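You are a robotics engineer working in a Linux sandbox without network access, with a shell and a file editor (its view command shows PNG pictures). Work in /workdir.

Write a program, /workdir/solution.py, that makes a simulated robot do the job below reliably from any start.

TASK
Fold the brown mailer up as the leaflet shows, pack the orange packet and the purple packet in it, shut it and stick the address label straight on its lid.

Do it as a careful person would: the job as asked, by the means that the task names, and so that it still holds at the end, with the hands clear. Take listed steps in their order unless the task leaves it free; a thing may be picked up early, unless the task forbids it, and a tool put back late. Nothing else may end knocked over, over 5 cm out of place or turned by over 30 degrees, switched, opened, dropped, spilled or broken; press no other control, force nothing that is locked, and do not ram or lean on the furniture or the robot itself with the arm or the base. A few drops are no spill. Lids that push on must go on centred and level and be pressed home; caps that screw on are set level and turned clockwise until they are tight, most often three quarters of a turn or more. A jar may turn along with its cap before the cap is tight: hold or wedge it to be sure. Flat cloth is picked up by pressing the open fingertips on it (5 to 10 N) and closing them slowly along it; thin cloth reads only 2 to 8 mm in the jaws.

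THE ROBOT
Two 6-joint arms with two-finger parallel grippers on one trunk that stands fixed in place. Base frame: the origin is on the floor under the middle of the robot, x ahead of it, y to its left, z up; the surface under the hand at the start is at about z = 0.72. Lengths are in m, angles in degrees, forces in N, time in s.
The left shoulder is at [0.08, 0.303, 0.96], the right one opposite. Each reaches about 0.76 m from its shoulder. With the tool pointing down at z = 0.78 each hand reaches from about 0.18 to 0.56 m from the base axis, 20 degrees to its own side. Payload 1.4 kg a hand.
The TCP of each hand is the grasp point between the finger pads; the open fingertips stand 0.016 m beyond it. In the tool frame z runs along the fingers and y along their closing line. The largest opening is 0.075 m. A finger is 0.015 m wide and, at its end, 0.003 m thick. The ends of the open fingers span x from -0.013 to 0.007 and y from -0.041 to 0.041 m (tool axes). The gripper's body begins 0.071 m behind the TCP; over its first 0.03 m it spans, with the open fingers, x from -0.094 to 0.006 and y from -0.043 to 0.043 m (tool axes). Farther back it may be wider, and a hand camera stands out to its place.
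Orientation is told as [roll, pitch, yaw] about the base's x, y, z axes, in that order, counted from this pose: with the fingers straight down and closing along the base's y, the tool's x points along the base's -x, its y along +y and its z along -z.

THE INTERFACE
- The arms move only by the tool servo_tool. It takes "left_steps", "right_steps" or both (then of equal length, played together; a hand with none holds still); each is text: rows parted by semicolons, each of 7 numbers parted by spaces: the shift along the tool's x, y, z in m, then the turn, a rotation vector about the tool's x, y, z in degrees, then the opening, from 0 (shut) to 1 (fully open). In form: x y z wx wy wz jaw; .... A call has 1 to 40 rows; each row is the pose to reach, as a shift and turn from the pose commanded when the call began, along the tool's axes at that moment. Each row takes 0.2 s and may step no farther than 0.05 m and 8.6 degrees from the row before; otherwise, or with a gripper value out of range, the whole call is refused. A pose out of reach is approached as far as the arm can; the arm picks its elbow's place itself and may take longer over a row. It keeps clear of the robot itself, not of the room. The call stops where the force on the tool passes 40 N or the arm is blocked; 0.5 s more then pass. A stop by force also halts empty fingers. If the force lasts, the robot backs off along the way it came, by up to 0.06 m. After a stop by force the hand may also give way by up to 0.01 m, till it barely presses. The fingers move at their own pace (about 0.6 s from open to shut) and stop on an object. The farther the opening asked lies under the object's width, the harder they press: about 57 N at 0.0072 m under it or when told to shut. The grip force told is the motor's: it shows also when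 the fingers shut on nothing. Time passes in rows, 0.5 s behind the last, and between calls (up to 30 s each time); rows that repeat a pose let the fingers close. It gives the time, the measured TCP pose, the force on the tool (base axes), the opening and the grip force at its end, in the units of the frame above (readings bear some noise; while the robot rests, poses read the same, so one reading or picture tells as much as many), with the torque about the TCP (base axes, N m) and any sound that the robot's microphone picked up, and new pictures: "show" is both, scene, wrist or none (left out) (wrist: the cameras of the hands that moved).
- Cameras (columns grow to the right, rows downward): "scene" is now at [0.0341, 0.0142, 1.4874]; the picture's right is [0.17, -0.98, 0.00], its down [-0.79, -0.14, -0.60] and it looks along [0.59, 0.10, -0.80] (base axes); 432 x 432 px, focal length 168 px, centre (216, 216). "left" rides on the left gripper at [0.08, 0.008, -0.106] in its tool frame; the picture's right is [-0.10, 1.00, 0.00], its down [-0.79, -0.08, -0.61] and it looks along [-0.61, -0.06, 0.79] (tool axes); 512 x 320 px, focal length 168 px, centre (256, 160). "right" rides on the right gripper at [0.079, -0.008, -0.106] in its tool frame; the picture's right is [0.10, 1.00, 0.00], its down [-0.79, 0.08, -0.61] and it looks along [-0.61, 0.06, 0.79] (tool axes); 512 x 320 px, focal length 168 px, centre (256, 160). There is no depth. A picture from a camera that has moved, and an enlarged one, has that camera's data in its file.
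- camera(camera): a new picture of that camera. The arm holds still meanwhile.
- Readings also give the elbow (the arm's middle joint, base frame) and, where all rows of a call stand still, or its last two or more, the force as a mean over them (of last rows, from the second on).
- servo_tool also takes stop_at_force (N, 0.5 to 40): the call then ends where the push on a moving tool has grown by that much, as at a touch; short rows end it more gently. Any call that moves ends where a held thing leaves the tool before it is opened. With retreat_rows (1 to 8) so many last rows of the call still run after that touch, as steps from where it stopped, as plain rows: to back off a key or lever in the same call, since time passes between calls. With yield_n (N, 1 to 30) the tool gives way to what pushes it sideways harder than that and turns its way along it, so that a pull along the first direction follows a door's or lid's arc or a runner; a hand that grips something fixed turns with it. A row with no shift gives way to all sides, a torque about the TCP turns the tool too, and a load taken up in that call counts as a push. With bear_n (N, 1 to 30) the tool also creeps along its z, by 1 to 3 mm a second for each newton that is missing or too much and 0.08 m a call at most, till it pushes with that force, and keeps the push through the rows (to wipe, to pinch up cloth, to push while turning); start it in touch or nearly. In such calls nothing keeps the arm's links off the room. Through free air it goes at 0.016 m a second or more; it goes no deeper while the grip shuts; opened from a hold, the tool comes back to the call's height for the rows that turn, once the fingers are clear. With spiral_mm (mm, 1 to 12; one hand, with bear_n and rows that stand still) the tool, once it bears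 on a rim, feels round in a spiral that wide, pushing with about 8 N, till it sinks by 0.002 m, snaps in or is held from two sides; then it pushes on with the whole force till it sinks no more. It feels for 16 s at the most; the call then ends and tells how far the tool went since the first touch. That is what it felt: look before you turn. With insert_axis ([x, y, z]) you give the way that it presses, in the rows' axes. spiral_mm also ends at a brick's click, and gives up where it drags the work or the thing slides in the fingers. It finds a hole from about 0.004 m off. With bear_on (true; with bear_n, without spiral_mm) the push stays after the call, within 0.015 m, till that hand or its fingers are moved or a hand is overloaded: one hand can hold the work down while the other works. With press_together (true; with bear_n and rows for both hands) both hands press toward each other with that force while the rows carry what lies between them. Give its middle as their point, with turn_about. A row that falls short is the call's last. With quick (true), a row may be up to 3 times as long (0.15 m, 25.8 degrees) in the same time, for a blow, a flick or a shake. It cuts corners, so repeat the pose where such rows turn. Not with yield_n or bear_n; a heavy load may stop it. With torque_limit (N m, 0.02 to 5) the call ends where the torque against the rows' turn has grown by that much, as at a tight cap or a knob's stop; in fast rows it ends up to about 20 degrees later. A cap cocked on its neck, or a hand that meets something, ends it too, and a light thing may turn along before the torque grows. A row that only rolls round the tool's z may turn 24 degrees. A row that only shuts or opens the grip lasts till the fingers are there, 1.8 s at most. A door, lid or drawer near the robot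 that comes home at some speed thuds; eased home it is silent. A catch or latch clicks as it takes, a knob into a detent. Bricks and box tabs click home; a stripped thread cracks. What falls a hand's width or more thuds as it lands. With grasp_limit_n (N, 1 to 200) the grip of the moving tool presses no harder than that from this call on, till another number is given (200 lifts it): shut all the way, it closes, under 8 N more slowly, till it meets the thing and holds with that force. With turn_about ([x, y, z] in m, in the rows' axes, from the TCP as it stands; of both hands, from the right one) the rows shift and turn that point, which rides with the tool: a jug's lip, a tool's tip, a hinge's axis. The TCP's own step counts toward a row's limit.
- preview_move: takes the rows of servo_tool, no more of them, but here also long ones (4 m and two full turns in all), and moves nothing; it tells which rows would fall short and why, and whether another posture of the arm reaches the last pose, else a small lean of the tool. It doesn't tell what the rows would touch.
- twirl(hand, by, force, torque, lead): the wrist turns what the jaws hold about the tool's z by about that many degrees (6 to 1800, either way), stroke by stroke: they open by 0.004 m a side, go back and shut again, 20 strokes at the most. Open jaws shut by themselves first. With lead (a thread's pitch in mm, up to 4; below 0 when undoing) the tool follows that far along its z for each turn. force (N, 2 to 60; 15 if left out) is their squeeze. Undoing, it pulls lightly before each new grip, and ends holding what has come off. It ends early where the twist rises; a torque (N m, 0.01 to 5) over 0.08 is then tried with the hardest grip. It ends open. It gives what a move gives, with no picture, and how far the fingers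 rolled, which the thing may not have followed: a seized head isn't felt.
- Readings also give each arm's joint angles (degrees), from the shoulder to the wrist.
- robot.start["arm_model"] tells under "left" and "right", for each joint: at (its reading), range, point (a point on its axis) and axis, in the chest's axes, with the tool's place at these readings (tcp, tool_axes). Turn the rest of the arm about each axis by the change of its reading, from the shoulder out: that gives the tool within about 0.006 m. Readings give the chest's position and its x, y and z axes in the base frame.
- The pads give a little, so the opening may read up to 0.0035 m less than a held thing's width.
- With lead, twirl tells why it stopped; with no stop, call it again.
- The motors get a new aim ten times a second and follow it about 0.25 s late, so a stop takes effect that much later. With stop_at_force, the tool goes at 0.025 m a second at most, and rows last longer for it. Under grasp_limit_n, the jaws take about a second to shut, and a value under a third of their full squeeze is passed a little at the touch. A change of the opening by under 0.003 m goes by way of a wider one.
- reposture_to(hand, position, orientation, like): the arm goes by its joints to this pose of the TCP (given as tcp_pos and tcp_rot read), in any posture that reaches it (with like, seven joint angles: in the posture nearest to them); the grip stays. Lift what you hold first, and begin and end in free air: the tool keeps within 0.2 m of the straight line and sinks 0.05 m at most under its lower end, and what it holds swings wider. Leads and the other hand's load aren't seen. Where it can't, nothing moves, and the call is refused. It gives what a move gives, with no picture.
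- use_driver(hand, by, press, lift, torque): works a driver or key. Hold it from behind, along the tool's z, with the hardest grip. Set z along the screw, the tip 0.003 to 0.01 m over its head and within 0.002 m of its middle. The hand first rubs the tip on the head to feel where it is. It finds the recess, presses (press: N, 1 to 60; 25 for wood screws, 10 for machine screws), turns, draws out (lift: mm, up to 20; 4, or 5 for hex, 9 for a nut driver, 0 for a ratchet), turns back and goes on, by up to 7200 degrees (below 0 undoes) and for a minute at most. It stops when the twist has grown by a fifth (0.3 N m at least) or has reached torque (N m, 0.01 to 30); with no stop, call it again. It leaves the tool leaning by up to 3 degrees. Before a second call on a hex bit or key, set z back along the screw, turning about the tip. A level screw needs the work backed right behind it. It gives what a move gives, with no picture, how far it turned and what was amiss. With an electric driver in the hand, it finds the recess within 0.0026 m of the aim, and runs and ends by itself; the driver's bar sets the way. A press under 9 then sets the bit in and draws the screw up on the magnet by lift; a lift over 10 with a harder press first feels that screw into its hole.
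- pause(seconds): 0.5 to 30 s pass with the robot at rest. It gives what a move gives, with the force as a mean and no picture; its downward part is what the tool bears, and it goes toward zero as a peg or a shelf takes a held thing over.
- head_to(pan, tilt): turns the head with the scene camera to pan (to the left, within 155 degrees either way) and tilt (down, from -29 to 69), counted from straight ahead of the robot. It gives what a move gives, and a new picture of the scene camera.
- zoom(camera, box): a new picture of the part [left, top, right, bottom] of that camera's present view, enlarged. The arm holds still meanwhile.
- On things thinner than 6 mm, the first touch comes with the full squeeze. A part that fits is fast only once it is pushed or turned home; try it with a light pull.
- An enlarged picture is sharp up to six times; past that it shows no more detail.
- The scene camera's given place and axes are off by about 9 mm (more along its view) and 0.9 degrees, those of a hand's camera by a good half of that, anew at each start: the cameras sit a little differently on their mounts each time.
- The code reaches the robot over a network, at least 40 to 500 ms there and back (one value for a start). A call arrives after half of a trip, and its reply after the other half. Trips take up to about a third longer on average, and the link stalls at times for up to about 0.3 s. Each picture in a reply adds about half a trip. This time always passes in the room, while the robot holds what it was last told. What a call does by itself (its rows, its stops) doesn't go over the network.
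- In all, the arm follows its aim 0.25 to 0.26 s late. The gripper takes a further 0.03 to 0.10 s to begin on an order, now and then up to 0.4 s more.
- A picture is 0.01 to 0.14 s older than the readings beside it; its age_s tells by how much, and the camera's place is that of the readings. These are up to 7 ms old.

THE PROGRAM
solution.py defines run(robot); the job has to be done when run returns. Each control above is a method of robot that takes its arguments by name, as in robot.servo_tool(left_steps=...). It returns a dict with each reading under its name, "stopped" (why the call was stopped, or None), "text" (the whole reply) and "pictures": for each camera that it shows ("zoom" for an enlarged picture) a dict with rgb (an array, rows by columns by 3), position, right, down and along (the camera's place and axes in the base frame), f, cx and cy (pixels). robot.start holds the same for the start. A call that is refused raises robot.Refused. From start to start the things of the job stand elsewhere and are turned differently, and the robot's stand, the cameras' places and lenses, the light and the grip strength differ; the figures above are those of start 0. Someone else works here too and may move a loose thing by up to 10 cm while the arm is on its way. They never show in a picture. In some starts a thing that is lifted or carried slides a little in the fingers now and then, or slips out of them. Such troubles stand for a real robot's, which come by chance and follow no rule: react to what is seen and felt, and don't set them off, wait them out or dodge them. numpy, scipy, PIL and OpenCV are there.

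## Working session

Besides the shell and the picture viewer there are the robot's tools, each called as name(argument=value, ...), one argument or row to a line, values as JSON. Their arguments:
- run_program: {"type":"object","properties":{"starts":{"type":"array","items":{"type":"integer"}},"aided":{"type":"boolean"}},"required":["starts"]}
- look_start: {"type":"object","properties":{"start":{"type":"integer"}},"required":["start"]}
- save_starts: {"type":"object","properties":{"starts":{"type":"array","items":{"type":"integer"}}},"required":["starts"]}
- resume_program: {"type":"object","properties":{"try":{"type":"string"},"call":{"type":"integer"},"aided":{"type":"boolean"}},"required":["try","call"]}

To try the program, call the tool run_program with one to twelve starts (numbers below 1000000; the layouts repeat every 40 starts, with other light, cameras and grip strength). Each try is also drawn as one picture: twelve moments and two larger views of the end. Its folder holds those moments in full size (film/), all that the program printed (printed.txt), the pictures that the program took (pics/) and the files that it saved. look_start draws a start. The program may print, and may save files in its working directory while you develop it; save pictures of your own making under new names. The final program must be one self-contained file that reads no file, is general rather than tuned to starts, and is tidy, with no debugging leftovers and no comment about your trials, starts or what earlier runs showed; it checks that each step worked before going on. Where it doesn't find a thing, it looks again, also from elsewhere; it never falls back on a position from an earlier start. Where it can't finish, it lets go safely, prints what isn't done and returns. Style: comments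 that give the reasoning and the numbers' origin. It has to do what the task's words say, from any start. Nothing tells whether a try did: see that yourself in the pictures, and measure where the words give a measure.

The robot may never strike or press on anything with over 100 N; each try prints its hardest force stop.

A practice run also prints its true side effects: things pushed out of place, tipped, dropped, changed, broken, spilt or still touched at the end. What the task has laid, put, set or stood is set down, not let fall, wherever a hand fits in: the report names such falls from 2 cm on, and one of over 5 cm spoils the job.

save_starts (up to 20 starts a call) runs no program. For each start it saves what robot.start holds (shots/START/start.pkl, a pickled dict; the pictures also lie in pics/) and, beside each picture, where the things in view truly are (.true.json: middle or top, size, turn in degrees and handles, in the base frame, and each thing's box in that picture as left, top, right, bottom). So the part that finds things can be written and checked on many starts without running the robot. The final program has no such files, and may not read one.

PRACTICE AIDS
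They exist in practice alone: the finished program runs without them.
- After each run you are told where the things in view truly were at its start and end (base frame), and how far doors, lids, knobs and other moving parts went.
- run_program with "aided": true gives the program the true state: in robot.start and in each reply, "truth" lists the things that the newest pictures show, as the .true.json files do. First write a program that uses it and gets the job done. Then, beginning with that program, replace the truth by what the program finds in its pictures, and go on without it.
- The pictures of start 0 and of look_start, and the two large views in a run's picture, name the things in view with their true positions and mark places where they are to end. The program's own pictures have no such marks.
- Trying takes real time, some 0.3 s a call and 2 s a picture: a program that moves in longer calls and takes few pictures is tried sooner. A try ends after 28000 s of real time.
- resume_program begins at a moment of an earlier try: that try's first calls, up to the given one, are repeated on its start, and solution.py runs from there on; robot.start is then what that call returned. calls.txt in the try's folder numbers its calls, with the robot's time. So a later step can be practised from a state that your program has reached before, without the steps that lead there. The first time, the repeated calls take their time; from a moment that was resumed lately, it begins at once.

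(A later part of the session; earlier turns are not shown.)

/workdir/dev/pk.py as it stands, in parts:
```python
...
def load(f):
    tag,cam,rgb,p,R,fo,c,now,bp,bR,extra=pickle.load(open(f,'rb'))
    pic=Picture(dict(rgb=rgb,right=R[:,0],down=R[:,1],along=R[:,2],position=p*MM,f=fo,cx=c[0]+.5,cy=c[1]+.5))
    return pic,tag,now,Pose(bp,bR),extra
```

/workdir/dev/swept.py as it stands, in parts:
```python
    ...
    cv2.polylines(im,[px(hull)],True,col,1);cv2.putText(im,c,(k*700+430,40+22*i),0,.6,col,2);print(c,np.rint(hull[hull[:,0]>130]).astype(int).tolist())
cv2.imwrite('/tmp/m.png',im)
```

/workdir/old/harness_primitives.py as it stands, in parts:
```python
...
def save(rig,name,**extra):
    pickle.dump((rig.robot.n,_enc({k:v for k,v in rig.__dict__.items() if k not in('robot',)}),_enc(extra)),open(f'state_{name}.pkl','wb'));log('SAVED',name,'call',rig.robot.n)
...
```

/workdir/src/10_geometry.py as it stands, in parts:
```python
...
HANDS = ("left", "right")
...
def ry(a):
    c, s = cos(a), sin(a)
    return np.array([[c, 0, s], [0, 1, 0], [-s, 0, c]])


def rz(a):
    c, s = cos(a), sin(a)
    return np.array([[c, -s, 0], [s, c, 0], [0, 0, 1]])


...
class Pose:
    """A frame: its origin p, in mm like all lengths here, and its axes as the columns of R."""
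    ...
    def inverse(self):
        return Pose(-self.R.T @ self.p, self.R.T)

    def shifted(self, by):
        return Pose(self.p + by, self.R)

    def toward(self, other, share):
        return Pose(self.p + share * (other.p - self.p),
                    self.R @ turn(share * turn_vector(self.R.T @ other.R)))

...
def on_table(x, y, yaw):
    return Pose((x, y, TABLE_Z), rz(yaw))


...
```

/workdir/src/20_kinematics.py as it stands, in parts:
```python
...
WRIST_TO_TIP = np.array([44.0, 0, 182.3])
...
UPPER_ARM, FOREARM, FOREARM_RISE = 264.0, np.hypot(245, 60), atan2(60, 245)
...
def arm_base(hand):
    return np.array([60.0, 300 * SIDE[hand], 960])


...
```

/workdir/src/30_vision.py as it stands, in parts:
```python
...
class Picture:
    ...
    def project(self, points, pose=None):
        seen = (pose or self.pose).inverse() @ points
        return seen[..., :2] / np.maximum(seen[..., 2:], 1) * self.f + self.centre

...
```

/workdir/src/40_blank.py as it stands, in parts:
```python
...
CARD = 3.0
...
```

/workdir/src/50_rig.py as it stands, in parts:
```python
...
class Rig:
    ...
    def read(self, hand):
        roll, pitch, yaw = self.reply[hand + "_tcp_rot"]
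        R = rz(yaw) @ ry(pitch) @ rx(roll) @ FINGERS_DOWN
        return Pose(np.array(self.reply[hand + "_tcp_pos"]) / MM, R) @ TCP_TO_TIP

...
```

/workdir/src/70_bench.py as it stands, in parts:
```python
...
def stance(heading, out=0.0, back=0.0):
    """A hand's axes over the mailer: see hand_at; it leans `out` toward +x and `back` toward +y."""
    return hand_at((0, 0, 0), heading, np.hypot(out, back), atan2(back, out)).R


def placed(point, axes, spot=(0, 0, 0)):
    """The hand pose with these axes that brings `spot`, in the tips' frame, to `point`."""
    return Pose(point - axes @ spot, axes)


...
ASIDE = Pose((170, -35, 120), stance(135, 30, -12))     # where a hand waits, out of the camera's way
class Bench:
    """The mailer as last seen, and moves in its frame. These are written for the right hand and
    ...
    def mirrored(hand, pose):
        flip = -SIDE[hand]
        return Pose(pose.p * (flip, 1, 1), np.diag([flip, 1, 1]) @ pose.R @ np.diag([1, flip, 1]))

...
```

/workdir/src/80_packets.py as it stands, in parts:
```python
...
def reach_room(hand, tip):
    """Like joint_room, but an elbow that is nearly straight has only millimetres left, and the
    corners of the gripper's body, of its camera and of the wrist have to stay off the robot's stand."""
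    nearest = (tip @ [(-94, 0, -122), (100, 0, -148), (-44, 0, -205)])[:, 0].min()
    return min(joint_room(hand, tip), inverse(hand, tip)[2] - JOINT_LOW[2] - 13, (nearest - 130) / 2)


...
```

View /workdir/runs/150_start257/film.png

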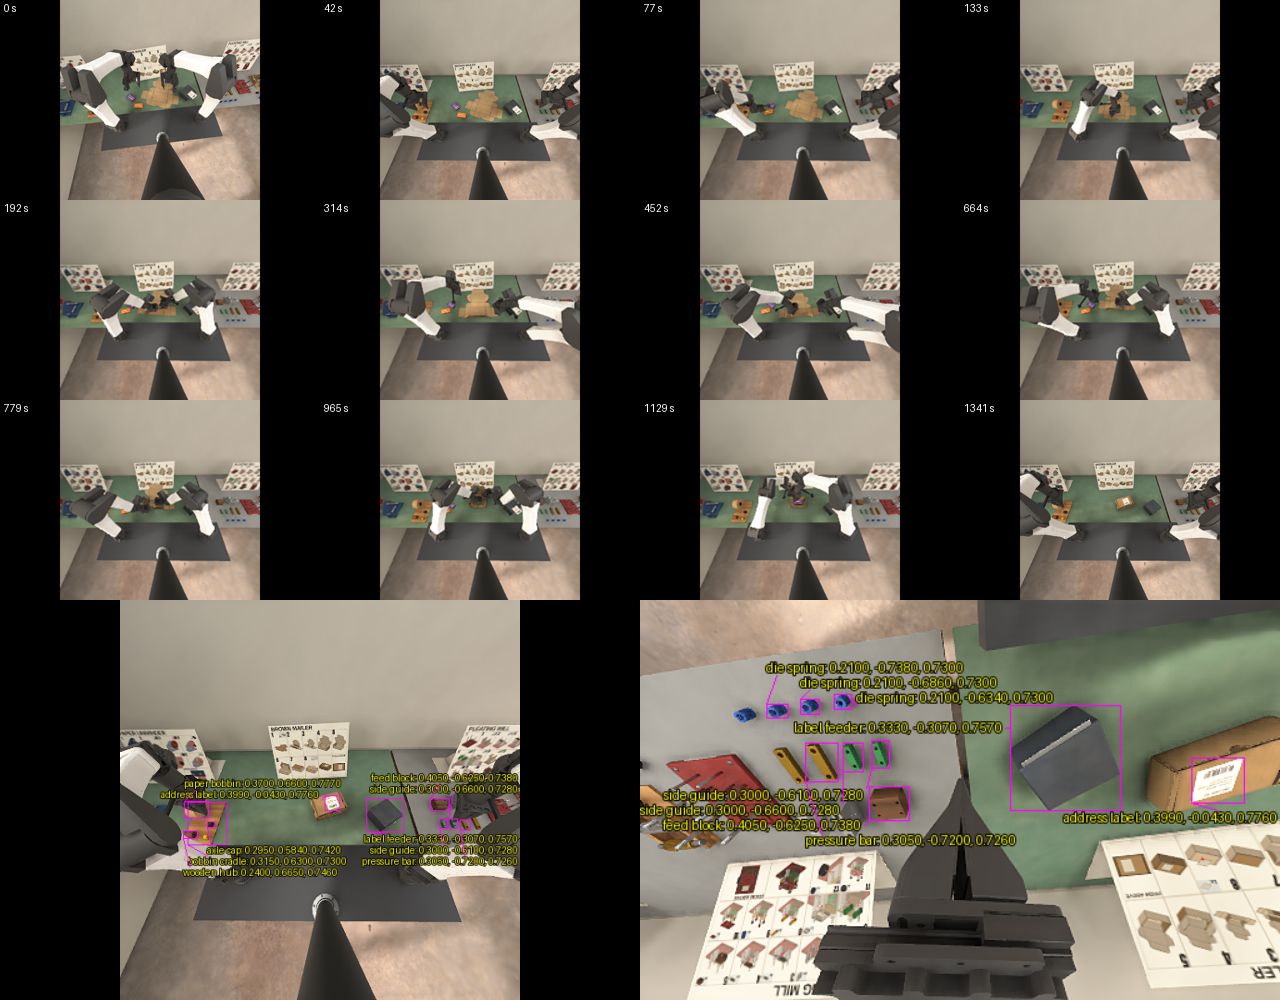

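```bash
cd /workdir && cat src/76_sides.py src/78_flaps.py src/80_packets.py
```

```text
# -------------------------------------------------------------- side walls

def side_panel(outer, bend):
    """The inner wall's pose; `bend` is that of the two creases at the wall's top together."""
    top = min(0.8 * bend, 80)
    return folded("inner", {"outer": outer, "top": top, "inner": bend - top})


def lift_inner_wall(bench, hand):
    """Push on the flat side's free edge and carry it up in an arc. With 5 to 8 N that breaks the top
    crease; less would break the outer one, and more the inner one. Returns whether it has."""
    def on_edge(outer, bend, clear=0.0, force=0.0, up=0.0):
        axes = stance(90, np.interp(outer + bend, (0, 12, 50), (3, 2, -22)), -23)
        return placed(side_panel(outer, bend) @ (197.7 + clear, -10, 0) + (level + up) * Z, axes, flank(1, 0)), 0, -force * X

    level = 0.0
    for attempt in range(4):
        bench.go({hand: [on_edge(0, 0, 8, up=z) for z in (50, 7)]})
        bench.go({hand: [on_edge(0, 0, 8, up=-3 - level)]}, 2)
        level += bench.tip(hand).p[2] - on_edge(0, 0)[0].p[2] - 0.2 * attempt
        bench.go({hand: [on_edge(0, 0, 8)] + [on_edge(0, 0, -2, 7, up) for up in (0, 0, -2)]}, 6)
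        if bench.tip(hand).p[0] < 190:
            continue
        # At first the tip reaches no lower than the card, and would soon slip off it. After a short
        # lift the edge stays 2 mm above the table, and the tip gets a hold that lasts.
        bench.go({hand: [on_edge(1, 6, 0, 7), on_edge(1, 4, 0, 4), on_edge(1, 3, 0, 1), on_edge(1, 2, 5), on_edge(0, 0, 6, up=-1),
                         on_edge(0, 0, 5), on_edge(0, 0, -2, 7), on_edge(0, 0, -2, 7)]}, 5)
        bench.go({hand: [on_edge(o, b, 0, f) for o, b, f in ((2, 8, 7), (6, 20, 7), (8, 30, 7), (8, 45, 7), (8, 58, 5))]}, 8, rest=10)
        # A tip that has slipped off the edge has run on to where it was aimed.
        held = np.linalg.norm(bench.rig.tip(hand).p - bench.rig.aim(hand).p) > 5
        bench.go({hand: [on_edge(8, 58, 15)]})
        if held:
            return True
    bench.go({hand: [ASIDE]})
    return False


def carry_side_up(bench, hand):
    """Take the lifted inner wall in the jaws, and pull the outer wall upright by it."""
    def astride(bend, depth, opening, clear=0.0):
        """The outer finger's pad on the free edge, `depth` up from its tip."""
        return placed(side_panel(0, bend) @ (197.7 + clear, -10, 0), stance(90, 0, -24), (0, -opening / 2, -depth)), opening

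    def gripping(outer, bend, depth=23):
        axes = stance(90, 90 - outer - bend, np.interp(outer, (0, 45, 90), (-24, -31, -34)))
        return placed(side_panel(outer, bend) @ (197.7, -10, CARD / 2), axes, (0, 0, -depth))

    end = gripping(0, 90, 20)
    bench.go({hand: [astride(40, 0, 50, 25), astride(18, 14, 70, 10)]})
    bench.go({hand: [(*astride(b, 14, w), -2 * X) for b, w in ((18, 66), (32, 60), (46, 50), (60, 40), (75, 26))]
              + [astride(90, 20, 10)]}, 8)
    bench.go({hand: [end]}, rest=3)
    if bench.rig.width(hand) > 1:
        bench.go({hand: [(gripping(o, 90 - 0.88 * o), 0, 3 * np.array((-sin(o), 0, cos(o))))
                         for o in range(15, 91, 15)]}, 8, rest=15)
        end = gripping(45, 45)
        bench.go({hand: [gripping(68, 32), end]}, 12)
    bench.go({hand: [(end, 20), (end, 20), (end.shifted(35 * Z), 20), ASIDE.shifted(20 * Z)]}, 12)


def raise_side(bench, hand):
    side = bench.side(hand)
    for _ in attempts(5, f"the {hand} side wall does not come up"):
        if side["outer"] > 28:
            break
        hold_floor(bench, OTHER[hand])
        if side["top"] + side["inner"] > 18 or lift_inner_wall(bench, hand):
            carry_side_up(bench, hand)
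        side = bench.look(hand, {"outer": 48, "top": 36, "inner": 3})


def right_walls(bench, hand):
    """The side only rolls over ears that stand level, and only past a wing that is behind it."""
    def at_front(y, z):
        return Pose((68, y, z), stance(180, 35, -12))

    def behind_wing(x, y, z):
        return placed((x, y, z), stance(85, 12, -8), front_edge(0))

    def at_wing(y):
        return placed((108, y, 130), stance(150, 20, -35), flank(-1, 0))

    high = ASIDE.shifted(20 * Z)
    for attempt in range(4):
        side = bench.side(hand)
        wing = folded("wing", side) @ (108, 180, CARD)
        if side["front"] < 85 - attempt:
            bench.go({hand: [at_front(-95, 110), at_front(-95, 42)]})
            bench.go({hand: [(at_front(-56, 42), 0, 2 * Y)] * 2 + [at_front(-95, 42)]}, 8)
            bench.go({hand: [at_front(-95, 110), high]})
        elif side["back"] > 83 and wing[1] > 51:
            break
        if side["back"] <= 83:
            far = wing[1] + 22
            bench.go({hand: [behind_wing(150, 40, 175), behind_wing(86, far, 175), behind_wing(86, far, 118)]})
            bench.go({hand: [(behind_wing(86, 49 - 2 * attempt, 122), 0, -1.5 * Y)] * 4 + [behind_wing(86, 78, 122)]}, 8)
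            bench.go({hand: [behind_wing(100, 78, 180), behind_wing(150, 40, 180), high]})
        elif wing[1] <= 51:
            bench.go({hand: [at_wing(10), at_wing(30)]})
            bench.go({hand: [at_wing(52 + 2 * attempt)] * 2 + [at_wing(20)]}, 5)
            bench.go({hand: [high]})
        bench.look(hand, {"front": 88, "back": 86})


def roll_over(bench, hand):
    """Roll the side over the ears, and pinch the double wall until its tabs sink into their slots."""
    def on_inner(outer, bend, out, opening=0.0):
        """The inner finger's tip on the inner wall's outer face, 10 mm from its free edge."""
        corner = np.interp(outer + bend, (150, 210), (3.3, 0))
        return placed(side_panel(outer, bend) @ (187.7, -12, 0), stance(90, out, -33), (0, opening / 2 + corner, 0))

    def astride(opening, deeper=0.0):
        """The outer pad where the outer wall's face belongs. The double wall is 10 mm thick."""
        return Pose((84.7 - max(opening, 10) / 2, y, z - 3), stance(90, 0, -33)) @ Pose(deeper * Z), opening

    clicks, side = bench.rig.clicks, bench.side(hand)
    if side["outer"] + side["top"] + side["inner"] < 125:
        rest = min(side["outer"] - 2, 45)
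        start = on_inner(rest, 90 - rest, 12).shifted(25 * X)
        bench.go({hand: [start.shifted(35 * Z), start]})
        bench.go({hand: [(on_inner(o, b, out, w), w, -2 * X) for o, b, out, w in (
            (rest, 90 - rest, 12, 0), (70, 54, 12, 25), (85, 66, 18, 58), (90, 84, 24, 74))]}, 12)
    else:
        # A side that has sprung back out lies on the ears, and the outer finger stands it up again.
        bench.go({hand: [(on_inner(90, 90, 24, 60).shifted((x, 0, z)), 60) for x, z in ((45, 50), (45, 6), (0, 6))]}, 12)
    bench.go({hand: [(on_inner(90, b, out, w), w) for b, out, w in (
        (90, 24, 60), (110, 17, 53), (135, 9, 43), (150, 4, 33))]}, 8)
    _, y, z = bench.tip(hand).p
    bench.go({hand: [astride(24)]}, 8, rest=25)
    for _ in range(5):
        # The slots give the tabs 1 mm of play, and they would skid right across. So the jaws
        # stroke the inner wall down, both while they shut and while they open again.
        bench.go({hand: [astride(19), astride(15)]})
        bench.go({hand: [astride(opening, 1.5 * row) for row, opening in enumerate(np.linspace(14, 7.5, 8), 1)]})
        bench.go({hand: [astride(*stroke) for stroke in ((10, 13), (13, 14.5), (16, 13), (20, 11))]})
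        if bench.rig.clicks > clicks:
            break
    end, _ = astride(10)
    bench.go({hand: [(end, 30)] * 2 + [(end.shifted(100 * Z), 30), ASIDE.shifted(20 * Z)]}, 15)


def press_wall_top(bench, hand):
    """A wall that stays up without a click has its tabs only just in the slots."""
    top = Pose((76, -12, 56), stance(90, 0, -33))
    bench.go({hand: [top.shifted(z * Z) for z in (60, 10)]})
    bench.go({hand: [top] + [(top.shifted(-2 * Z), 0, -10 * Z)] * 3 + [top.shifted(5 * Z)]}, 6)
    bench.go({hand: [top.shifted(60 * Z), ASIDE.shifted(20 * Z)]})


def roll_side(bench, hand):
    clicks = bench.rig.clicks
    for _ in attempts(5, f"the {hand} wall's tabs do not take"):
        right_walls(bench, hand)
        roll_over(bench, hand)
        if bench.rig.clicks == clicks and bench.look(hand, {"outer": 52, "top": 45, "inner": 60})["outer"] > 80:
            press_wall_top(bench, hand)
        if bench.rig.clicks > clicks:
            break
    bench.lock(hand, {"front ear": 89, "back ear": 89, "outer": 90, "top": 82, "inner": 98})
    bench.look()


# --------------------------------------------------------------- lid wings

def bend_wing(bench, hand, most):
    lid = bench.side(hand)

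    def on_wing(angle, force=0.0):
        wing = folded("wing", lid | {"wing": angle})
        axes = stance(*blend(angle, {-40: (150, 55, 5), 0: (150, 55, 0), 60: (150, 58, -20), 160: (150, 61, -34)}))
        return Pose(wing @ (104, 143, -4), axes), 0, force * wing.R[:, 2]

    start, end = on_wing(-45)[0], on_wing(60)[0]
    bench.go({hand: [Pose(start.p + (50, -5, 10), start.toward(ASIDE, 0.5).R), start]})
    bench.go({hand: [on_wing(a, 4 if a < 60 else 3) for a in range(-20, 151, 24)]}, 8)
    bench.follow(hand, [on_wing(most, 3)])
    bench.rig.wait(SETTING_S)
    bench.go({hand: [on_wing(a) for a in (140, 115, 90)] + [end, ASIDE]}, 15)


def fold_wing(bench, hand):
    held = Pose((1, -9, CARD), stance(188, 27, -5))
    hold_down(bench, OTHER[hand], held, way=[held.shifted((0, -50, 80)), held.shifted((0, -10, 60))])
    for attempt in attempts(3, f"the {hand} wing does not stay folded"):
        bend_wing(bench, hand, 165 + 4 * attempt)
        if bench.look(hand, {"wing": 94})["wing"] > 84:
            break
    bench.let_go(OTHER[hand])


# ----------------------------------------------------------------- packets

GENTLE_GRIP_N = 6                   # the full squeeze crushes a packet


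def reach_room(hand, tip):
    """Like joint_room, but an elbow that is nearly straight has only millimetres left, and the
    corners of the gripper's body, of its camera and of the wrist have to stay off the robot's stand."""
    nearest = (tip @ [(-94, 0, -122), (100, 0, -148), (-44, 0, -205)])[:, 0].min()
    return min(joint_room(hand, tip), inverse(hand, tip)[2] - JOINT_LOW[2] - 13, (nearest - 130) / 2)


def packet_grip(bench, packet):
    """The hand, and its pose in the packet's frame, that suit both the pick and the mailer best."""
    options = []
    for hand, frame, lean in product(HANDS, (packet, packet @ Pose(R=rz(180))), range(15, 31, 5)):
        grip = hand_at((-8, 0, 5), 0, lean, 180)
        laid = bench.box @ Pose(R=rz(90 - 90 * SIDE[hand]))
        room = min(reach_room(hand, pose @ grip) for pose in (frame, frame.shifted(60 * Z), laid))
        options.append((min(room, 25) - abs(lean - 22) / 10, hand, frame, grip))
    return max(options, key=lambda option: option[0])


def carry_in(bench, hand, frame, grip, layer):
    """Take the packet at `frame` and lay it in the tray. The hand comes in from the front, under
    the wings. Returns whether the jaws still had the packet down there."""
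    def packet_at(x, y, z):
        return bench.box @ Pose((-x * SIDE[hand], y, z), rx(9) @ rz(90 - 90 * SIDE[hand]))

    def holding(x, y, z):
        return packet_at(x, y, z) @ grip

    rig, pick, level, is_laid = bench.rig, frame @ grip, CARD + layer * PACKET[2] + 3, False
    rig.move(15, **{hand: pick})
    rig.move(rest=5, grasp_limit_n=GENTLE_GRIP_N, **{hand: (pick, 0)})
    if abs(rig.width(hand) - PACKET[1]) > 6:
        rig.move(15, **{hand: [(pick, FULL_OPENING), pick.shifted(70 * Z)]})
    else:
        # It is carried low, so that it would not fall far. The wrist cannot roll through a yaw of 180.
        lifted, waiting = frame.shifted(32 * Z), packet_at(200, -60, 32)
        halfway = Pose((lifted.p + waiting.p) / 2, rz((lifted.yaw + waiting.yaw) / 2))
        rig.move(20, **{hand: [pose @ grip for pose in (lifted, halfway, waiting)]})
        bench.has_moved()
        # It crosses the walls 40 mm above them, since it may have slid in the jaws and hang lower.
        beside, ahead, high, low = holding(165, -60, 96), holding(-4, -60, 96), holding(-4, -14, 92), holding(-4, 0, level)
        rig.move(20, **{hand: [holding(175, -60, 32), beside]})
        if rig.width(hand) > PACKET[1] - 6:
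            rig.move(20, **{hand: [ahead, high]})
            rig.move(10, rest=2, **{hand: [holding(-4, -14, 70), holding(-4, -4, level + 12), low]})
            is_laid = rig.width(hand) > PACKET[1] - 6
            rig.move(rest=2, **{hand: (low, 56)})
            rig.move(12, **{hand: [holding(-4, -3, level + 20), (holding(-4, -14, 70), 10), ahead, beside]})
    rig.move(grasp_limit_n=200, **{hand: (rig.aim(hand).shifted(30 * Z), FULL_OPENING)})
    rig.park(hand)
    return is_laid


def is_packed(bench, colour, layer, is_laid):
    """Whether the packet's top shows well within the walls. Glare can make it as pale as the card;
    then what the jaws felt has to do."""
    picture = bench.rig.close_up(bench.box.p, 110)
    packet, contrast = match_outline(picture, coloured(picture, colour, 1), PACKET_SHAPE, (CARD + (layer + 1) * PACKET[2],),
                                     (0, 0), (45, 35), 1.5, range(0, 180, 5), bench.box)
    return (abs(outline_at(bench.box.inverse() @ packet, PACKET_SHAPE)) < (78, 54)).all() if contrast > 0.17 else is_laid


def pack(bench, colour, layer):
    rig = bench.rig
    for attempt in attempts(10, f"the {colour} packet does not go in"):
        square_up(bench, 30)
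        rig.park(*HANDS)
        packet = find_packet(rig, colour)
        room, hand, frame, grip = packet_grip(bench, packet)
        # A packet that is out of easy reach, or that keeps being missed, is drawn nearer to the mailer.
        if room < 4 or attempt % 4 == 3:
            slide_packet(rig, packet, packet.p + 80 * unit(bench.box @ (-250, 0, 0) - packet.p))
            continue
        rig.move(35, **{hand: ((frame @ grip).shifted(70 * Z), FULL_OPENING)})
        # From above it, the hand's own camera tells whether the packet is still there.
        picture = rig.hand_picture(hand)
        frame, contrast = match_outline(picture, coloured(picture, colour), PACKET_SHAPE, (0, PACKET[2]), frame.p, (15, 15), 1,
                                        frame.yaw + np.arange(-9, 10, 1.5))
        if contrast < 0.6:
            rig.park(hand)
            continue
        is_laid = carry_in(bench, hand, frame, grip, layer)
        aimed_at = bench.box
        bench.look()
        if is_packed(bench, colour, layer, is_laid and is_at(bench.box, aimed_at, 18)):
            return
```

```bash
cd /workdir && cat src/85_lid.py src/88_label.py src/90_job.py
```

```text
# ----------------------------------------------------------------- the lid

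SIDE_VIEW = Pose((160, -35, 205), stance(150, 28, -12))


def fence_in(bench, hand):
    """Stand the open fingers behind the back wall, the lower one on the table: the packed tray
    cannot be held down any more, and this keeps it from being pushed away."""
    stand = placed((48, 57, 0), stance(90, 45, 7), (6, -35 - 3.3, 0))
    hold_down(bench, hand, stand, 70, [stand.shifted((115, 16, 30)), stand.shifted((0, 12, 10))])


def crease_lid(bench, hand, lid):
    """Break the tuck flap's crease and the lid's, in one grip on the flap."""
    def gripping(angle, tuck=0.0, depth=30):
        flap = folded("tuck", lid | {"lid": angle, "tuck": tuck})
        return Pose(flap @ (0, 257.7 - depth, CARD / 2), flap.R @ rx(-90) @ stance(180, 34, 0))

    above, start = (gripping(lid["lid"], lid["tuck"], depth) for depth in (-15, 30))
    bench.go({hand: [(pose, 40) for pose in (above.shifted((80, -70, 0)), above.shifted(30 * X), start)]})
    bench.go({hand: [start]}, rest=3)
    bench.go({hand: [(gripping(5, a).shifted(3 * Y), 0, (0, 2, -4)) for a in range(11, 72, 15)]}, 8, rest=20)
    bench.go({hand: [(gripping(a, 74 - a).shifted(3 * Y), 0, (0, 1, -4)) for a in range(15, 66, 10)]}, 10, rest=25)
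    bench.go({hand: [(gripping(a, 74 - a).shifted(3 * Y), 0, (0, 1, -1)) for a in (55, 45, 36)]}, 12)
    bench.go({hand: [(gripping(36, 38, depth).shifted(3 * Y), 24) for depth in (30, 30, -14)]}, 15)


def fold_tuck(bench, hand, lid):
    """Push the flap's edge toward the lid's hinge: that bends the flap without shutting the lid."""
    def on_edge(angle, tuck, push=0.0, clear=0.0):
        edge = folded("tuck", lid | {"lid": angle, "tuck": tuck}) @ (-12, 257.7 + clear, 0)
        way = unit(folded("back", lid) @ (-12, 107.2, 0) - edge)
        lean = min(20, 252 - lid["back"] - angle - tuck)
        return placed(edge, rx(-lean) @ stance(180, 34, 0), flank(-1, 9)), 0, push * (way - 0.2 * Z)

    start = on_edge(lid["lid"], lid["tuck"], clear=14)[0]
    bench.go({hand: [start.shifted((60, -25, 35)), start.shifted((0, -12, 15)), start]}, 15)
    for tuck in np.linspace(lid["tuck"], 120, 7)[1:]:
        bench.follow(hand, [on_edge(np.interp(tuck - lid["tuck"], (0, 35), (lid["lid"], 46)), tuck, 7)])
    bench.rig.wait(SETTING_S)
    end = on_edge(42, 55, clear=10)[0]
    bench.go({hand: [on_edge(44, tuck) for tuck in (105, 85, 70)] + [end, end.shifted(50 * Z)]}, 12)


def shut_lid(bench, hand, lid):
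    """The front fingertip steers the flap in behind the front wall while the rear one lowers the lid."""
    def fingers(angle, y, z, opening, lean, push=0.0, down=0.0, least=0):
        """The front tip where it has the lid `angle` from upright; turned on with a lid that is past that."""
        turned = Pose(hinge, rx(max(least, lid["back"] + lid["lid"] - 90 - angle))) @ Pose((0, -54.5, -56))
        pose = turned @ placed((-12, y, z), rx(lean) @ stance(180, 30, 0), (6, opening / 2, 0))
        return pose, opening, turned.R @ (0, push, -down)

    hinge = folded("back", lid) @ (0, 107.2, CARD / 2)
    start, opening, _ = fingers(32, -36, 145, 46, 0, least=-15)
    bench.go({hand: [(start.shifted(z * Z), opening) for z in (45, 0)]})
    for way in ((37, -38, 119, 46, 0, 2, 3), (49, -37, 101, 46, 8, 3, 5), (58, -36, 80, 46, 16, 4, 5),
                (63, -38, 70, 46, 19, 4, 5), (68, -42, 62, 46, 20, 3, 5), (76, -47, 58, 46, 12, 3, 6)):
        bench.follow(hand, [fingers(*way)])
    # The flap is now 20 mm inside, and the rear finger can move up to the lid's front to press it home.
    for way in ((80, -62, 60, 62, 6, 0, 5), (85, -78, 59, 72, 3, 0, 5), (90, -86, 57, 72, 0, 0, 6), (90, -86, 57, 72, 0, 0, 12)):
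        bench.go({hand: [fingers(*way)]}, 7, rest=3)
    bench.rig.wait(SETTING_S)
    bench.go({hand: [fingers(90, -86, z, 72, 0) for z in (58, 120)]}, 10)


def shut_mailer(bench, hand="right"):
    def measure(lid, tuck):
        """From above, the lid's angles hardly show, so the hand looks at them from the side."""
        for _ in attempts(4, "the mailer does not lie still"):
            here, opening = bench.tip(hand), bench.rig.arms[hand].opening
            bench.go({hand: [(Pose((*here.p[:2], max(here.p[2] + 15, 175)), here.R), opening), (SIDE_VIEW, opening)]})
            bench.look(hand, {"lid": lid, "tuck": tuck}, camera=hand)
            if not bench.has_moved():
                break
        # Now that the flap hangs over the side walls, the tray cannot be slid by them; it stays where it is.
        bench.home = bench.box

    fenced = None
    for _ in attempts(7, "the lid does not stay shut"):
        lid = bench.side(hand)
        # A shut lid makes 180 degrees with the back wall's bend; one that has sprung open makes 145.
        if lid["back"] + lid["lid"] > 167:
            break
        if not fenced or np.linalg.norm(bench.box.p - fenced.p) > 25:
            fence_in(bench, OTHER[hand])
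            fenced = bench.box
        if lid["lid"] < 20 or lid["tuck"] < 12:
            crease_lid(bench, hand, lid)
            measure(36, 26)
        elif lid["tuck"] < 55:
            fold_tuck(bench, hand, lid)
            measure(36, 70)
        else:
            shut_lid(bench, hand, lid)
            measure(92, 86)
    bench.let_go(OTHER[hand])
    for side in HANDS:
        bench.lock(side, {"front": 88, "back": 89, "lid": 92, "tuck": 86, "wing": 92})


# --------------------------------------------------------------- the label
# Its frame stands on the table under its middle; it is fed out toward -y.

LID_HEIGHT = 55.5
LABEL_PLACE = Pose((18, 1, 0))      # on the lid, a little right of its middle, as in the leaflet
LABEL_PITCH = 50                    # flatter than this, the gripper's body would meet the table
LABEL_BITE = 14                     # how much of the label lies between the pads


def holding_label(frame, grip, y, z, opening=0.0, pitch=LABEL_PITCH, depth=0.0):
    """The waypoint that has the lower pad at (0, y, z) of `frame`, `depth` from its tip, and the label
    pointing along +y and `pitch` degrees down. `grip` is the hand's pose in the label's frame."""
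    return frame @ Pose((0, y, z), rx(-pitch)) @ grip.shifted((0, 35 - LABEL_BITE + depth, opening / 2)), opening


def label_grip(hand, label):
    """Fingers one above the other, turned aside in the label's plane if the robot's stand is in the way."""
    def grip(swing):
        return Pose((0, LABEL_BITE - 35, 0), rz(swing) @ rx(-90) @ rz(90 - 90 * SIDE[hand]))

    def merit(swing):
        poses = [holding_label(label, grip(swing), y, FEEDER_HEIGHT + z)[0] for y, z in ((-50, -10), (-15, 5), (0, 85))]
        return min(*(reach_room(hand, pose) for pose in poses), 14) - abs(swing) / 8

    return grip(max(range(-30, 31, 10), key=merit))


def take_label(rig, hand, label):
    """The label's free end stands 21 mm out from the feeder. The lower finger bends it up, so that
    the hand can grip it from above, and the hand peels the rest off the backing."""
    def under_edge(y, z, opening=44):
        return holding_label(label, grip, y - 35, FEEDER_HEIGHT + z, opening, depth=LABEL_BITE)

    for _ in attempts(4, "the label does not stay where it was seen"):
        label = find_label(rig, label)
        grip = label_grip(hand, label)
        rig.move(25, **{hand: under_edge(-22, 60)})
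        picture = rig.hand_picture(hand)
        label, contrast = match_outline(picture, white(picture), LABEL_SHAPE, (FEEDER_HEIGHT,), label.p, (10, 10), 0.7,
                                        label.yaw + np.arange(-5, 6))
        if contrast > 0.6:
            break
        rig.park(hand)
    if rig.move(20, stop_at_force=25, **{hand: under_edge(-22, -8)}):
        raise Failed("the label's end does not stand free")
    rig.settle(hand, *under_edge(0, -8))
    # Pushed edge on, the label would shoot off. So the finger rises before it follows the edge's arc.
    y, z = 21 * (1 - cos(LABEL_PITCH)), 21 * sin(LABEL_PITCH)
    rig.move(5, **{hand: [under_edge(0, 11), under_edge(y, z)]})
    rig.move(3, rest=3, **{hand: under_edge(y, z, 0)})
    rig.move(5, **{hand: [under_edge(y + on, z + up, 0) for on, up in ((5, 15), (12, 30), (15, 50), (15, 80))]})
    return grip


def see_label(rig, plane, height=0.0):
    """The label's pose in a plane, near that plane's origin, or None."""
    picture = rig.close_up(plane @ (0, 0, height), 130)
    pose, contrast = match_outline(picture, white(picture), LABEL_SHAPE, (height,), (0, 0), (35, 35), 0.7, range(-30, 31), plane)
    return pose if contrast > 0.6 else None


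def label_on_lid(bench):
    bench.rig.park(*HANDS)
    bench.look()
    return see_label(bench.rig, bench.box @ LABEL_PLACE, LID_HEIGHT + 2)


def lay_label(bench, hand, grip):
    """The label hangs straight on from the pads, 56 mm of it. Its far edge is set on the lid first,
    and the rest laid down from there. The other hand presses that end on and then holds the
    mailer, which weighs less than it takes to peel the lower finger off the glue."""
    def holding(y, z, *more):
        return holding_label(bench.box @ LABEL_PLACE, grip, y, LID_HEIGHT + z, *more)

    rig, helper = bench.rig, OTHER[hand]
    middle = bench.mirrored(helper, LABEL_PLACE).p + LID_HEIGHT * Z
    far_end, behind = Pose(middle + 21 * Y, stance(180, 24, 4)), Pose(middle + (10, 43, 0), stance(150, 48, 23))
    rig.move(20, **{hand: holding(-4, 60)})
    for y, z in ((-4, 42), (-14, 27), (-19, 14), (-21, 7)):
        rig.settle(hand, *holding(y, z))
    bench.go({helper: [(far_end.shifted(by), 8) for by in ((100, 10, 60), (0, 0, 40), (0, 0, 12))]})
    bench.go({helper: [(far_end, 8)] + [(far_end.shifted(-2 * Z), 8, -6 * Z)] * 4 + [(far_end.shifted(10 * Z), 8)]}, 5)
    hold_down(bench, helper, behind, way=[behind.shifted(25 * Z)], blind=True, force=7)
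    rig.move(6, **{hand: [holding(-23, 5, opening, pitch) for pitch, opening in ((60, 10), (75, 20), (85, 20))]
                   + [holding(-52, 8, 24, 85), holding(-62, 20, 24, 80)]})
    rig.move(20, **{hand: holding(-75, 70, 24, 65)})
    rig.park(hand)
    bench.let_go(helper)


def press_label(bench, hand, label):
    """Dab it down all over; wiping would drag the mailer along."""
    spots = [bench.mirrored(hand, label @ Pose((0, y, LID_HEIGHT))).p for y in (0, 10, 20, 29, -10, -20, -29)]
    for opening in (8, 42):
        poses = [Pose(spot, stance(90, 0, -20)) for spot in spots]
        bench.go({hand: [(poses[0].shifted(30 * Z), opening)]})
        bench.has_moved()
        bench.go({hand: [(pose.shifted(z * Z), opening, -force * Z) for pose in poses
                         for z, force in ((7, 0), (0, 5), (0, 5), (7, 0))]}, 8)
    bench.go({hand: [poses[0].shifted(60 * Z)]})


def stick_label(bench):
    rig, held = bench.rig, None
    rig.park(*HANDS)
    label = find_label(rig)
    hand = nearer_hand(label.p[1])
    # The wrist only rolls far enough if the mailer's front is turned toward that shoulder.
    bench.home = on_table(max(400, bench.table.edge + 75), 25 * SIDE[hand], -90 - 26 * SIDE[hand])
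    for _ in attempts(4, "the label does not go on"):
        bench.look()
        square_up(bench, 16)
        rig.park(*HANDS)
        # A label that was held and is not on the lid may still be on the finger.
        if not held:
            grip = take_label(rig, hand, label)
        # Held nearly level, the label shows the scene camera how it sits in the fingers.
        rig.move(20, **{hand: [holding_label(bench.box @ LABEL_PLACE, grip, -16, z, pitch=pitch)
                               for z, pitch in ((150, LABEL_PITCH), (90, 20))]})
        held = see_label(rig, rig.tip(hand) @ grip.inverse())
        if held:
            bench.look()
            lay_label(bench, hand, held.inverse() @ rig.tip(hand))
        stuck = label_on_lid(bench)
        if stuck:
            break
    press_label(bench, hand, bench.box.inverse() @ stuck)
    stuck = label_on_lid(bench)
    if not stuck or abs(wrap(stuck.yaw - bench.box.yaw)) > 6:
        raise Failed("the label does not lie straight on the lid")


# ----------------------------------------------------------------- the job

def survey(bench):
    rig = bench.rig
    bench.box = find_bearings(rig)
    bench.packets = {colour: find_packet(rig, colour) for colour in PACKET_TINTS}
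    loose = [outline_at(packet, PACKET_SHAPE) for packet in bench.packets.values()]
    bench.table = Table(rig.table_picture(), loose + [outline_at(bench.box, BLANK_SHAPE)])


def lay_square(bench, behind, within):
    """With its lid up, the mailer needs room only as far `behind` its middle as the hands go. So it can lie
    farther back, and as near the robot's middle as the things beside it allow, to suit both hands alike."""
    table = bench.table
    packets = table.area([outline_at(packet, PACKET_SHAPE) for packet in bench.packets.values()])
    for y in np.linspace(30, bench.home.p[1], 12):
        bench.home = on_table(max(372, table.edge + 48), y, -90)
        if not any((cells * table.area([outline_at(bench.home, np.minimum(room, (np.inf, depth)))])).any()
                   for cells, room, depth in ((packets, LOW_ROOM, 110), (table.taken, HIGH_ROOM, behind))):
            break
    square_up(bench, within)


def recentre(bench):
    """The tray needs less room than the blank did, so it can go where the lid is easiest to reach."""
    bench.home = on_table(max(402, bench.table.edge + 66), np.clip(bench.box.p[1], 5, 55), -92)
    square_up(bench, 12)


STEPS = [("find the things", survey),
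         ("lay the mailer ready", lay_ready),
         ("raise the front wall", raise_front_wall),
         ("lift the back wall", break_back_crease),
         ("raise the back wall", raise_back_wall),
         ("square the mailer up", lay_square, 200, 10),
         ("turn the right ears in", turn_ears, "right"),
         ("turn the left ears in", turn_ears, "left"),
         ("make room for the sides", lay_square, 110, 18),
         ("raise the left wall", raise_side, "left"),
         ("roll the left wall over", roll_side, "left"),
         ("raise the right wall", raise_side, "right"),
         ("roll the right wall over", roll_side, "right"),
         ("square the tray up", recentre),
         ("fold the right wing", fold_wing, "right"),
         ("fold the left wing", fold_wing, "left"),
         ("pack the orange packet", pack, "orange", 0),
         ("pack the purple packet", pack, "purple", 1),
         ("shut the lid", shut_mailer),
         ("stick the label on", stick_label)]


def withdraw(bench, hand):
    """Set down what the hand still carries, let go, and take the hand up and away."""
    rig = bench.rig
    bench.let_go(hand)
    if rig.width(hand) > rig.arms[hand].opening + PACKET[1] / 2:
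        rig.move(5, stop_at_force=8, **{hand: rig.tip(hand).shifted(-80 * Z)})
    here, opening = rig.tip(hand), min(rig.width(hand) + 25, FULL_OPENING)
    rig.move(15, **{hand: [(here, opening), here.shifted(max(0, TABLE_Z + 200 - here.p[2]) * Z)]})
    rig.park(hand)


def run(robot):
    bench = Bench(Rig(robot))
    for done, (_, step, *arguments) in enumerate(STEPS):
        try:
            step(bench, *arguments)
        except Exception as trouble:        # whatever it is, no hand may be left bearing on the work
            print(f"Stopped because {trouble}. Not done: " + ", ".join(name for name, *_ in STEPS[done:]))
            for hand in sorted(HANDS, key=lambda hand: hand in bench.ways_out):
                with suppress(robot.Refused):
                    withdraw(bench, hand)
            return
```

```bash
cd /workdir && cat dev/pk.py; ls runs/150_start257/s00[0-4]*.pkl; grep -n "^ *290\b\|^ *291\b" runs/150_start257/calls.txt | cut -c1-600; grep -n -B2 -A2 "leant" runs/143_start137/log.txt | cut -c1-220
```

```text
import glob,pickle,sys
exec(''.join(open(f).read() for f in sorted(glob.glob('/workdir/src/*.py'))))
np.set_printoptions(precision=2,suppress=True,linewidth=200)
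def load(f):
    tag,cam,rgb,p,R,fo,c,now,bp,bR,extra=pickle.load(open(f,'rb'))
    pic=Picture(dict(rgb=rgb,right=R[:,0],down=R[:,1],along=R[:,2],position=p*MM,f=fo,cx=c[0]+.5,cy=c[1]+.5))
    return pic,tag,now,Pose(bp,bR),extra
runs/150_start257/s0003.pkl
runs/150_start257/s0028.pkl
runs/150_start257/s0030.pkl
runs/150_start257/s0031.pkl
runs/150_start257/s0032.pkl
runs/150_start257/s0033.pkl
runs/150_start257/s0045.pkl
runs/150_start257/s0046.pkl
runs/150_start257/s0047.pkl
runs/150_start257/s0048.pkl
290:290 667.0 s servo_tool
291:291 670.1 s servo_tool
52-#264 has_moved:4
53-#267 hold_down:17 mv[-3 3 -0]
54:   ! 268 turn_ear:17 the left forearm leant on something, up to 5 N
55:   ! 269 turn_ear:18 the left forearm leant on something, up to 6 N
56-#286 turn_ears:9 d[1 1 0] Lfe=90. Lbe=87.
57-== 8 make room for the sides call 286 t728 box [376  68] -88
--
95-#454 match is_packed:4 [407  52] -94 c0.88
96-== 18 shut the lid call 454 t1144 box [410  56] -94
97:   ! 455 hold_down:8 the left forearm leant on something, up to 9 N
98-#456 has_moved:4 d[1 0 0]
99-#459 hold_down:17 d[1 0 0]
```

```bash
cd /workdir && cat > /tmp/a.py <<'E'
exec(open('/workdir/dev/pk.py').read())
from PIL import Image
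pic,tag,now,box,extra=load('/workdir/runs/150_start257/s0028.pkl')
print(tag,pic.rgb.shape)
im=pic.rgb.astype(np.uint8).copy()
im=cv2.resize(im,None,fx=2.5,fy=2.5)
for x in range(200,901,100):
  for y in range(-500,501,100):
    u=pic.project(np.array([x,y,720.]))*2.5
    cv2.circle(im,(int(u[0]),int(u[1])),2,(255,0,0),-1)
    if y in(0,300) : cv2.putText(im,f'{x},{y}',(int(u[0]),int(u[1])),0,0.4,(255,0,0))
Image.fromarray(im).save('/tmp/m.png')
E
python3 /tmp/a.py
```

```text
search_blank:2 0.61 (432, 432, 3)
```

View /tmp/m.png

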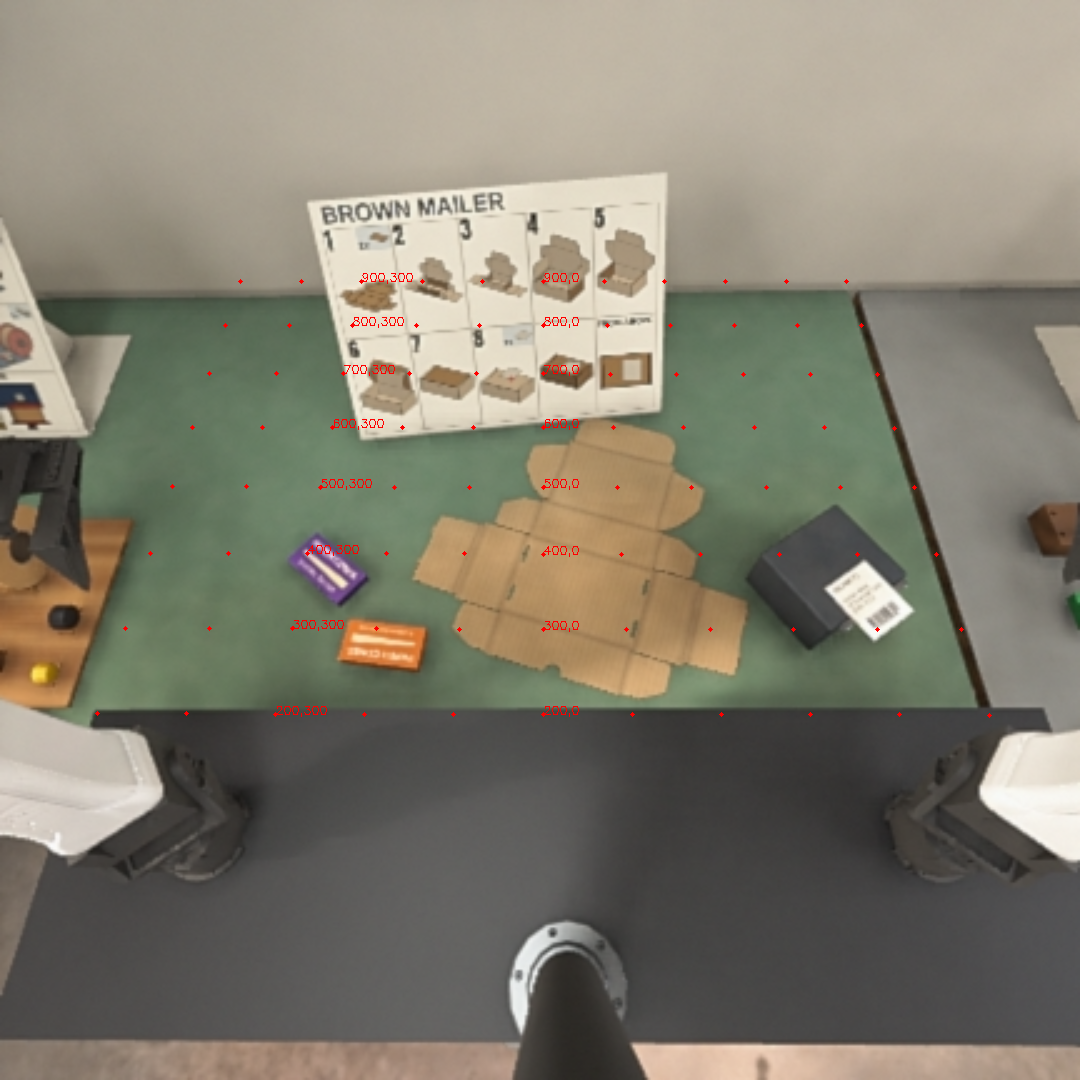

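```bash
cd /workdir && cat > /tmp/a.py <<'E'
exec(open('/workdir/dev/pk.py').read())
def show(name,box,pose,hand='left'):
    t=box@Bench.mirrored(hand,pose); q=inverse(hand,t)
    w5=t.p-t.R@WRIST_TO_TIP
    w4=arm_base(hand)+rz(q[0])@(20*X+ry(q[1])@(0,0,UPPER_ARM)+ry(q[1]+q[2])@(245,0,60))
    print(name,'tip',t.p.round(),'body',(t@(-94,0,-122)).round(),'w5',w5.round(),'w4',w4.round(),q.round(),round(reach_room(hand,t)))
b=on_table(378,62,-90)
show('ear',b,Pose((111,80,8),stance(90,45,10)))
show('ear away',b,Pose((156,80,38),Pose((0,0,0),stance(90,45,10)).toward(ASIDE,.3).R))
b=on_table(410,56,-94)
stand = placed((48, 57, 0), stance(90, 45, 7), (6, -35 - 3.3, 0))
for s in ((115,16,30),(0,12,10),(0,0,0)): show('fence',b,stand.shifted(s))
for x in (372,360,350):
  b=on_table(x,62,-90)
  for h in HANDS:
    show('fear',b,Pose((111,-80,8),stance(180,20,-24)),h)
    show('hold',b,Pose((22, 13, CARD), stance(182, 34, -15)),h)
E
python3 /tmp/a.py; grep -h "would meet" runs/150_*/log.txt runs/149_*/log.txt | awk '{print $3}' | sort | uniq -c; for s in 257 265 273; do grep "^==" runs/150_start$s/log.txt | awk '{printf "%s:%s%s%s ", $2,$(NF-3),$(NF-2),$(NF-1)}'; echo; done
```

```text
ear tip [458. 173. 728.] body [570. 253. 798.] w5 [530. 298. 848.] w4 [546. 298. 920.] [ -0.  70. -26.  58. -45.   5.] 24
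ear away tip [458. 218. 758.] body [559. 274. 860.] w5 [515. 323. 903.] w4 [525. 323. 976.] [  3.  58. -16.  55. -39.  20.] 33
fence tip [500. 186. 776.] body [612. 260. 851.] w5 [572. 307. 899.] w4 [590. 308. 971.] [  1.  80. -58.  82. -44.  10.] -8
fence tip [488.  71. 756.] body [600. 145. 831.] w5 [560. 193. 879.] w4 [561. 193. 953.] [-12.  74. -41.  58. -46.  -8.] 9
fence tip [476.  72. 746.] body [588. 146. 821.] w5 [548. 194. 869.] w4 [549. 194. 943.] [-12.  71. -34.  53. -46.  -8.] 16
fear tip [292. 173. 728.] body [237. 125. 864.] w5 [216. 192. 898.] w4 [185. 214. 962.] [-35.  19.  74. -34.  -3.  55.] 11
hold tip [385.  84. 723.] body [345.  73. 871.] w5 [336. 148. 892.] w4 [302. 167. 956.] [-29.  33.  44. -18. -22.  57.] 41
fear tip [292. -49. 728.] body [237.  -1. 864.] w5 [216. -68. 898.] w4 [195. -99. 962.] [ 56.  28.  53. -21.  -8. -36.] 32
hold tip [385.  40. 723.] body [345.  51. 871.] w5 [336. -24. 892.] w4 [306. -54. 953.] [ 45.  42.  25. -13.  13. -43.] 60
fear tip [280. 173. 728.] body [225. 125. 864.] w5 [204. 192. 898.] w4 [174. 215. 962.] [-37.  18.  77. -36.  -2.  53.] 8
hold tip [373.  84. 723.] body [333.  73. 871.] w5 [324. 148. 892.] w4 [290. 167. 955.] [-30.  32.  47. -20. -21.  56.] 38
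fear tip [280. -49. 728.] body [225.  -1. 864.] w5 [204. -68. 898.] w4 [ 185. -100.  963.] [ 58.  27.  54. -21.  -9. -34.] 31
hold tip [373.  40. 723.] body [333.  51. 871.] w5 [324. -24. 892.] w4 [294. -55. 952.] [ 46.  41.  28. -14.  12. -42.] 57
fear tip [270. 173. 728.] body [215. 125. 864.] w5 [194. 192. 898.] w4 [164. 216. 962.] [-39.  18.  78. -37.  -1.  51.] 7
hold tip [363.  84. 723.] body [323.  73. 871.] w5 [314. 148. 892.] w4 [280. 168. 955.] [-31.  31.  49. -22. -20.  55.] 36
fear tip [270. -49. 728.] body [215.  -1. 864.] w5 [194. -68. 898.] w4 [ 176. -100.  963.] [ 60.  26.  56. -21. -10. -33.] 28
hold tip [363.  40. 723.] body [323.  51. 871.] w5 [314. -24. 892.] w4 [285. -56. 952.] [ 47.  40.  29. -15.  11. -41.] 56
      1 draw_front_wall_up:10
      1 draw_front_wall_up:12
      1 push_front_wall:2
0:thingscall0 1:box[336-10] 2:box[31958] 3:box[32260] 4:box[31760] 5:box[32069] 6:box[37465] 7:box[37862] 8:box[38368] 9:box[38368] 10:box[38874] 11:box[39074] 12:box[38566] 13:box[38765] 14:box[40457] 15:box[40557] 16:box[40557] 17:box[40157] 18:box[40157] 19:box[39058] 20:box[394-13] 
0:thingscall0 1:box[381-17] 2:box[343258] 3:box[347260] 4:box[341259] 5:box[338260] 6:box[376105] 7:box[379103] 8:box[382107] 9:box[382107] 10:box[383111] 11:box[386110] 12:box[37980] 13:box[38278] 14:box[40856] 15:box[40956] 16:box[40955] 17:box[40556] 18:box[40556] 19:box[39457] 20:box[399-20] 
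0:thingscall0 1:[351-191] 2:box[385140] 3:box[388142] 4:box[380142] 5:box[378143] 6:box[37837] 7:box[38135] 8:box[38035] 9:box[38035] 10:box[38339] 11:box[39136] 12:box[38328] 13:box[38426] 14:box[40326] 15:box[40326] 16:box[40426] 17:box[39927] 18:box[39927] 19:box[38929] 20:box[401-21] 
```

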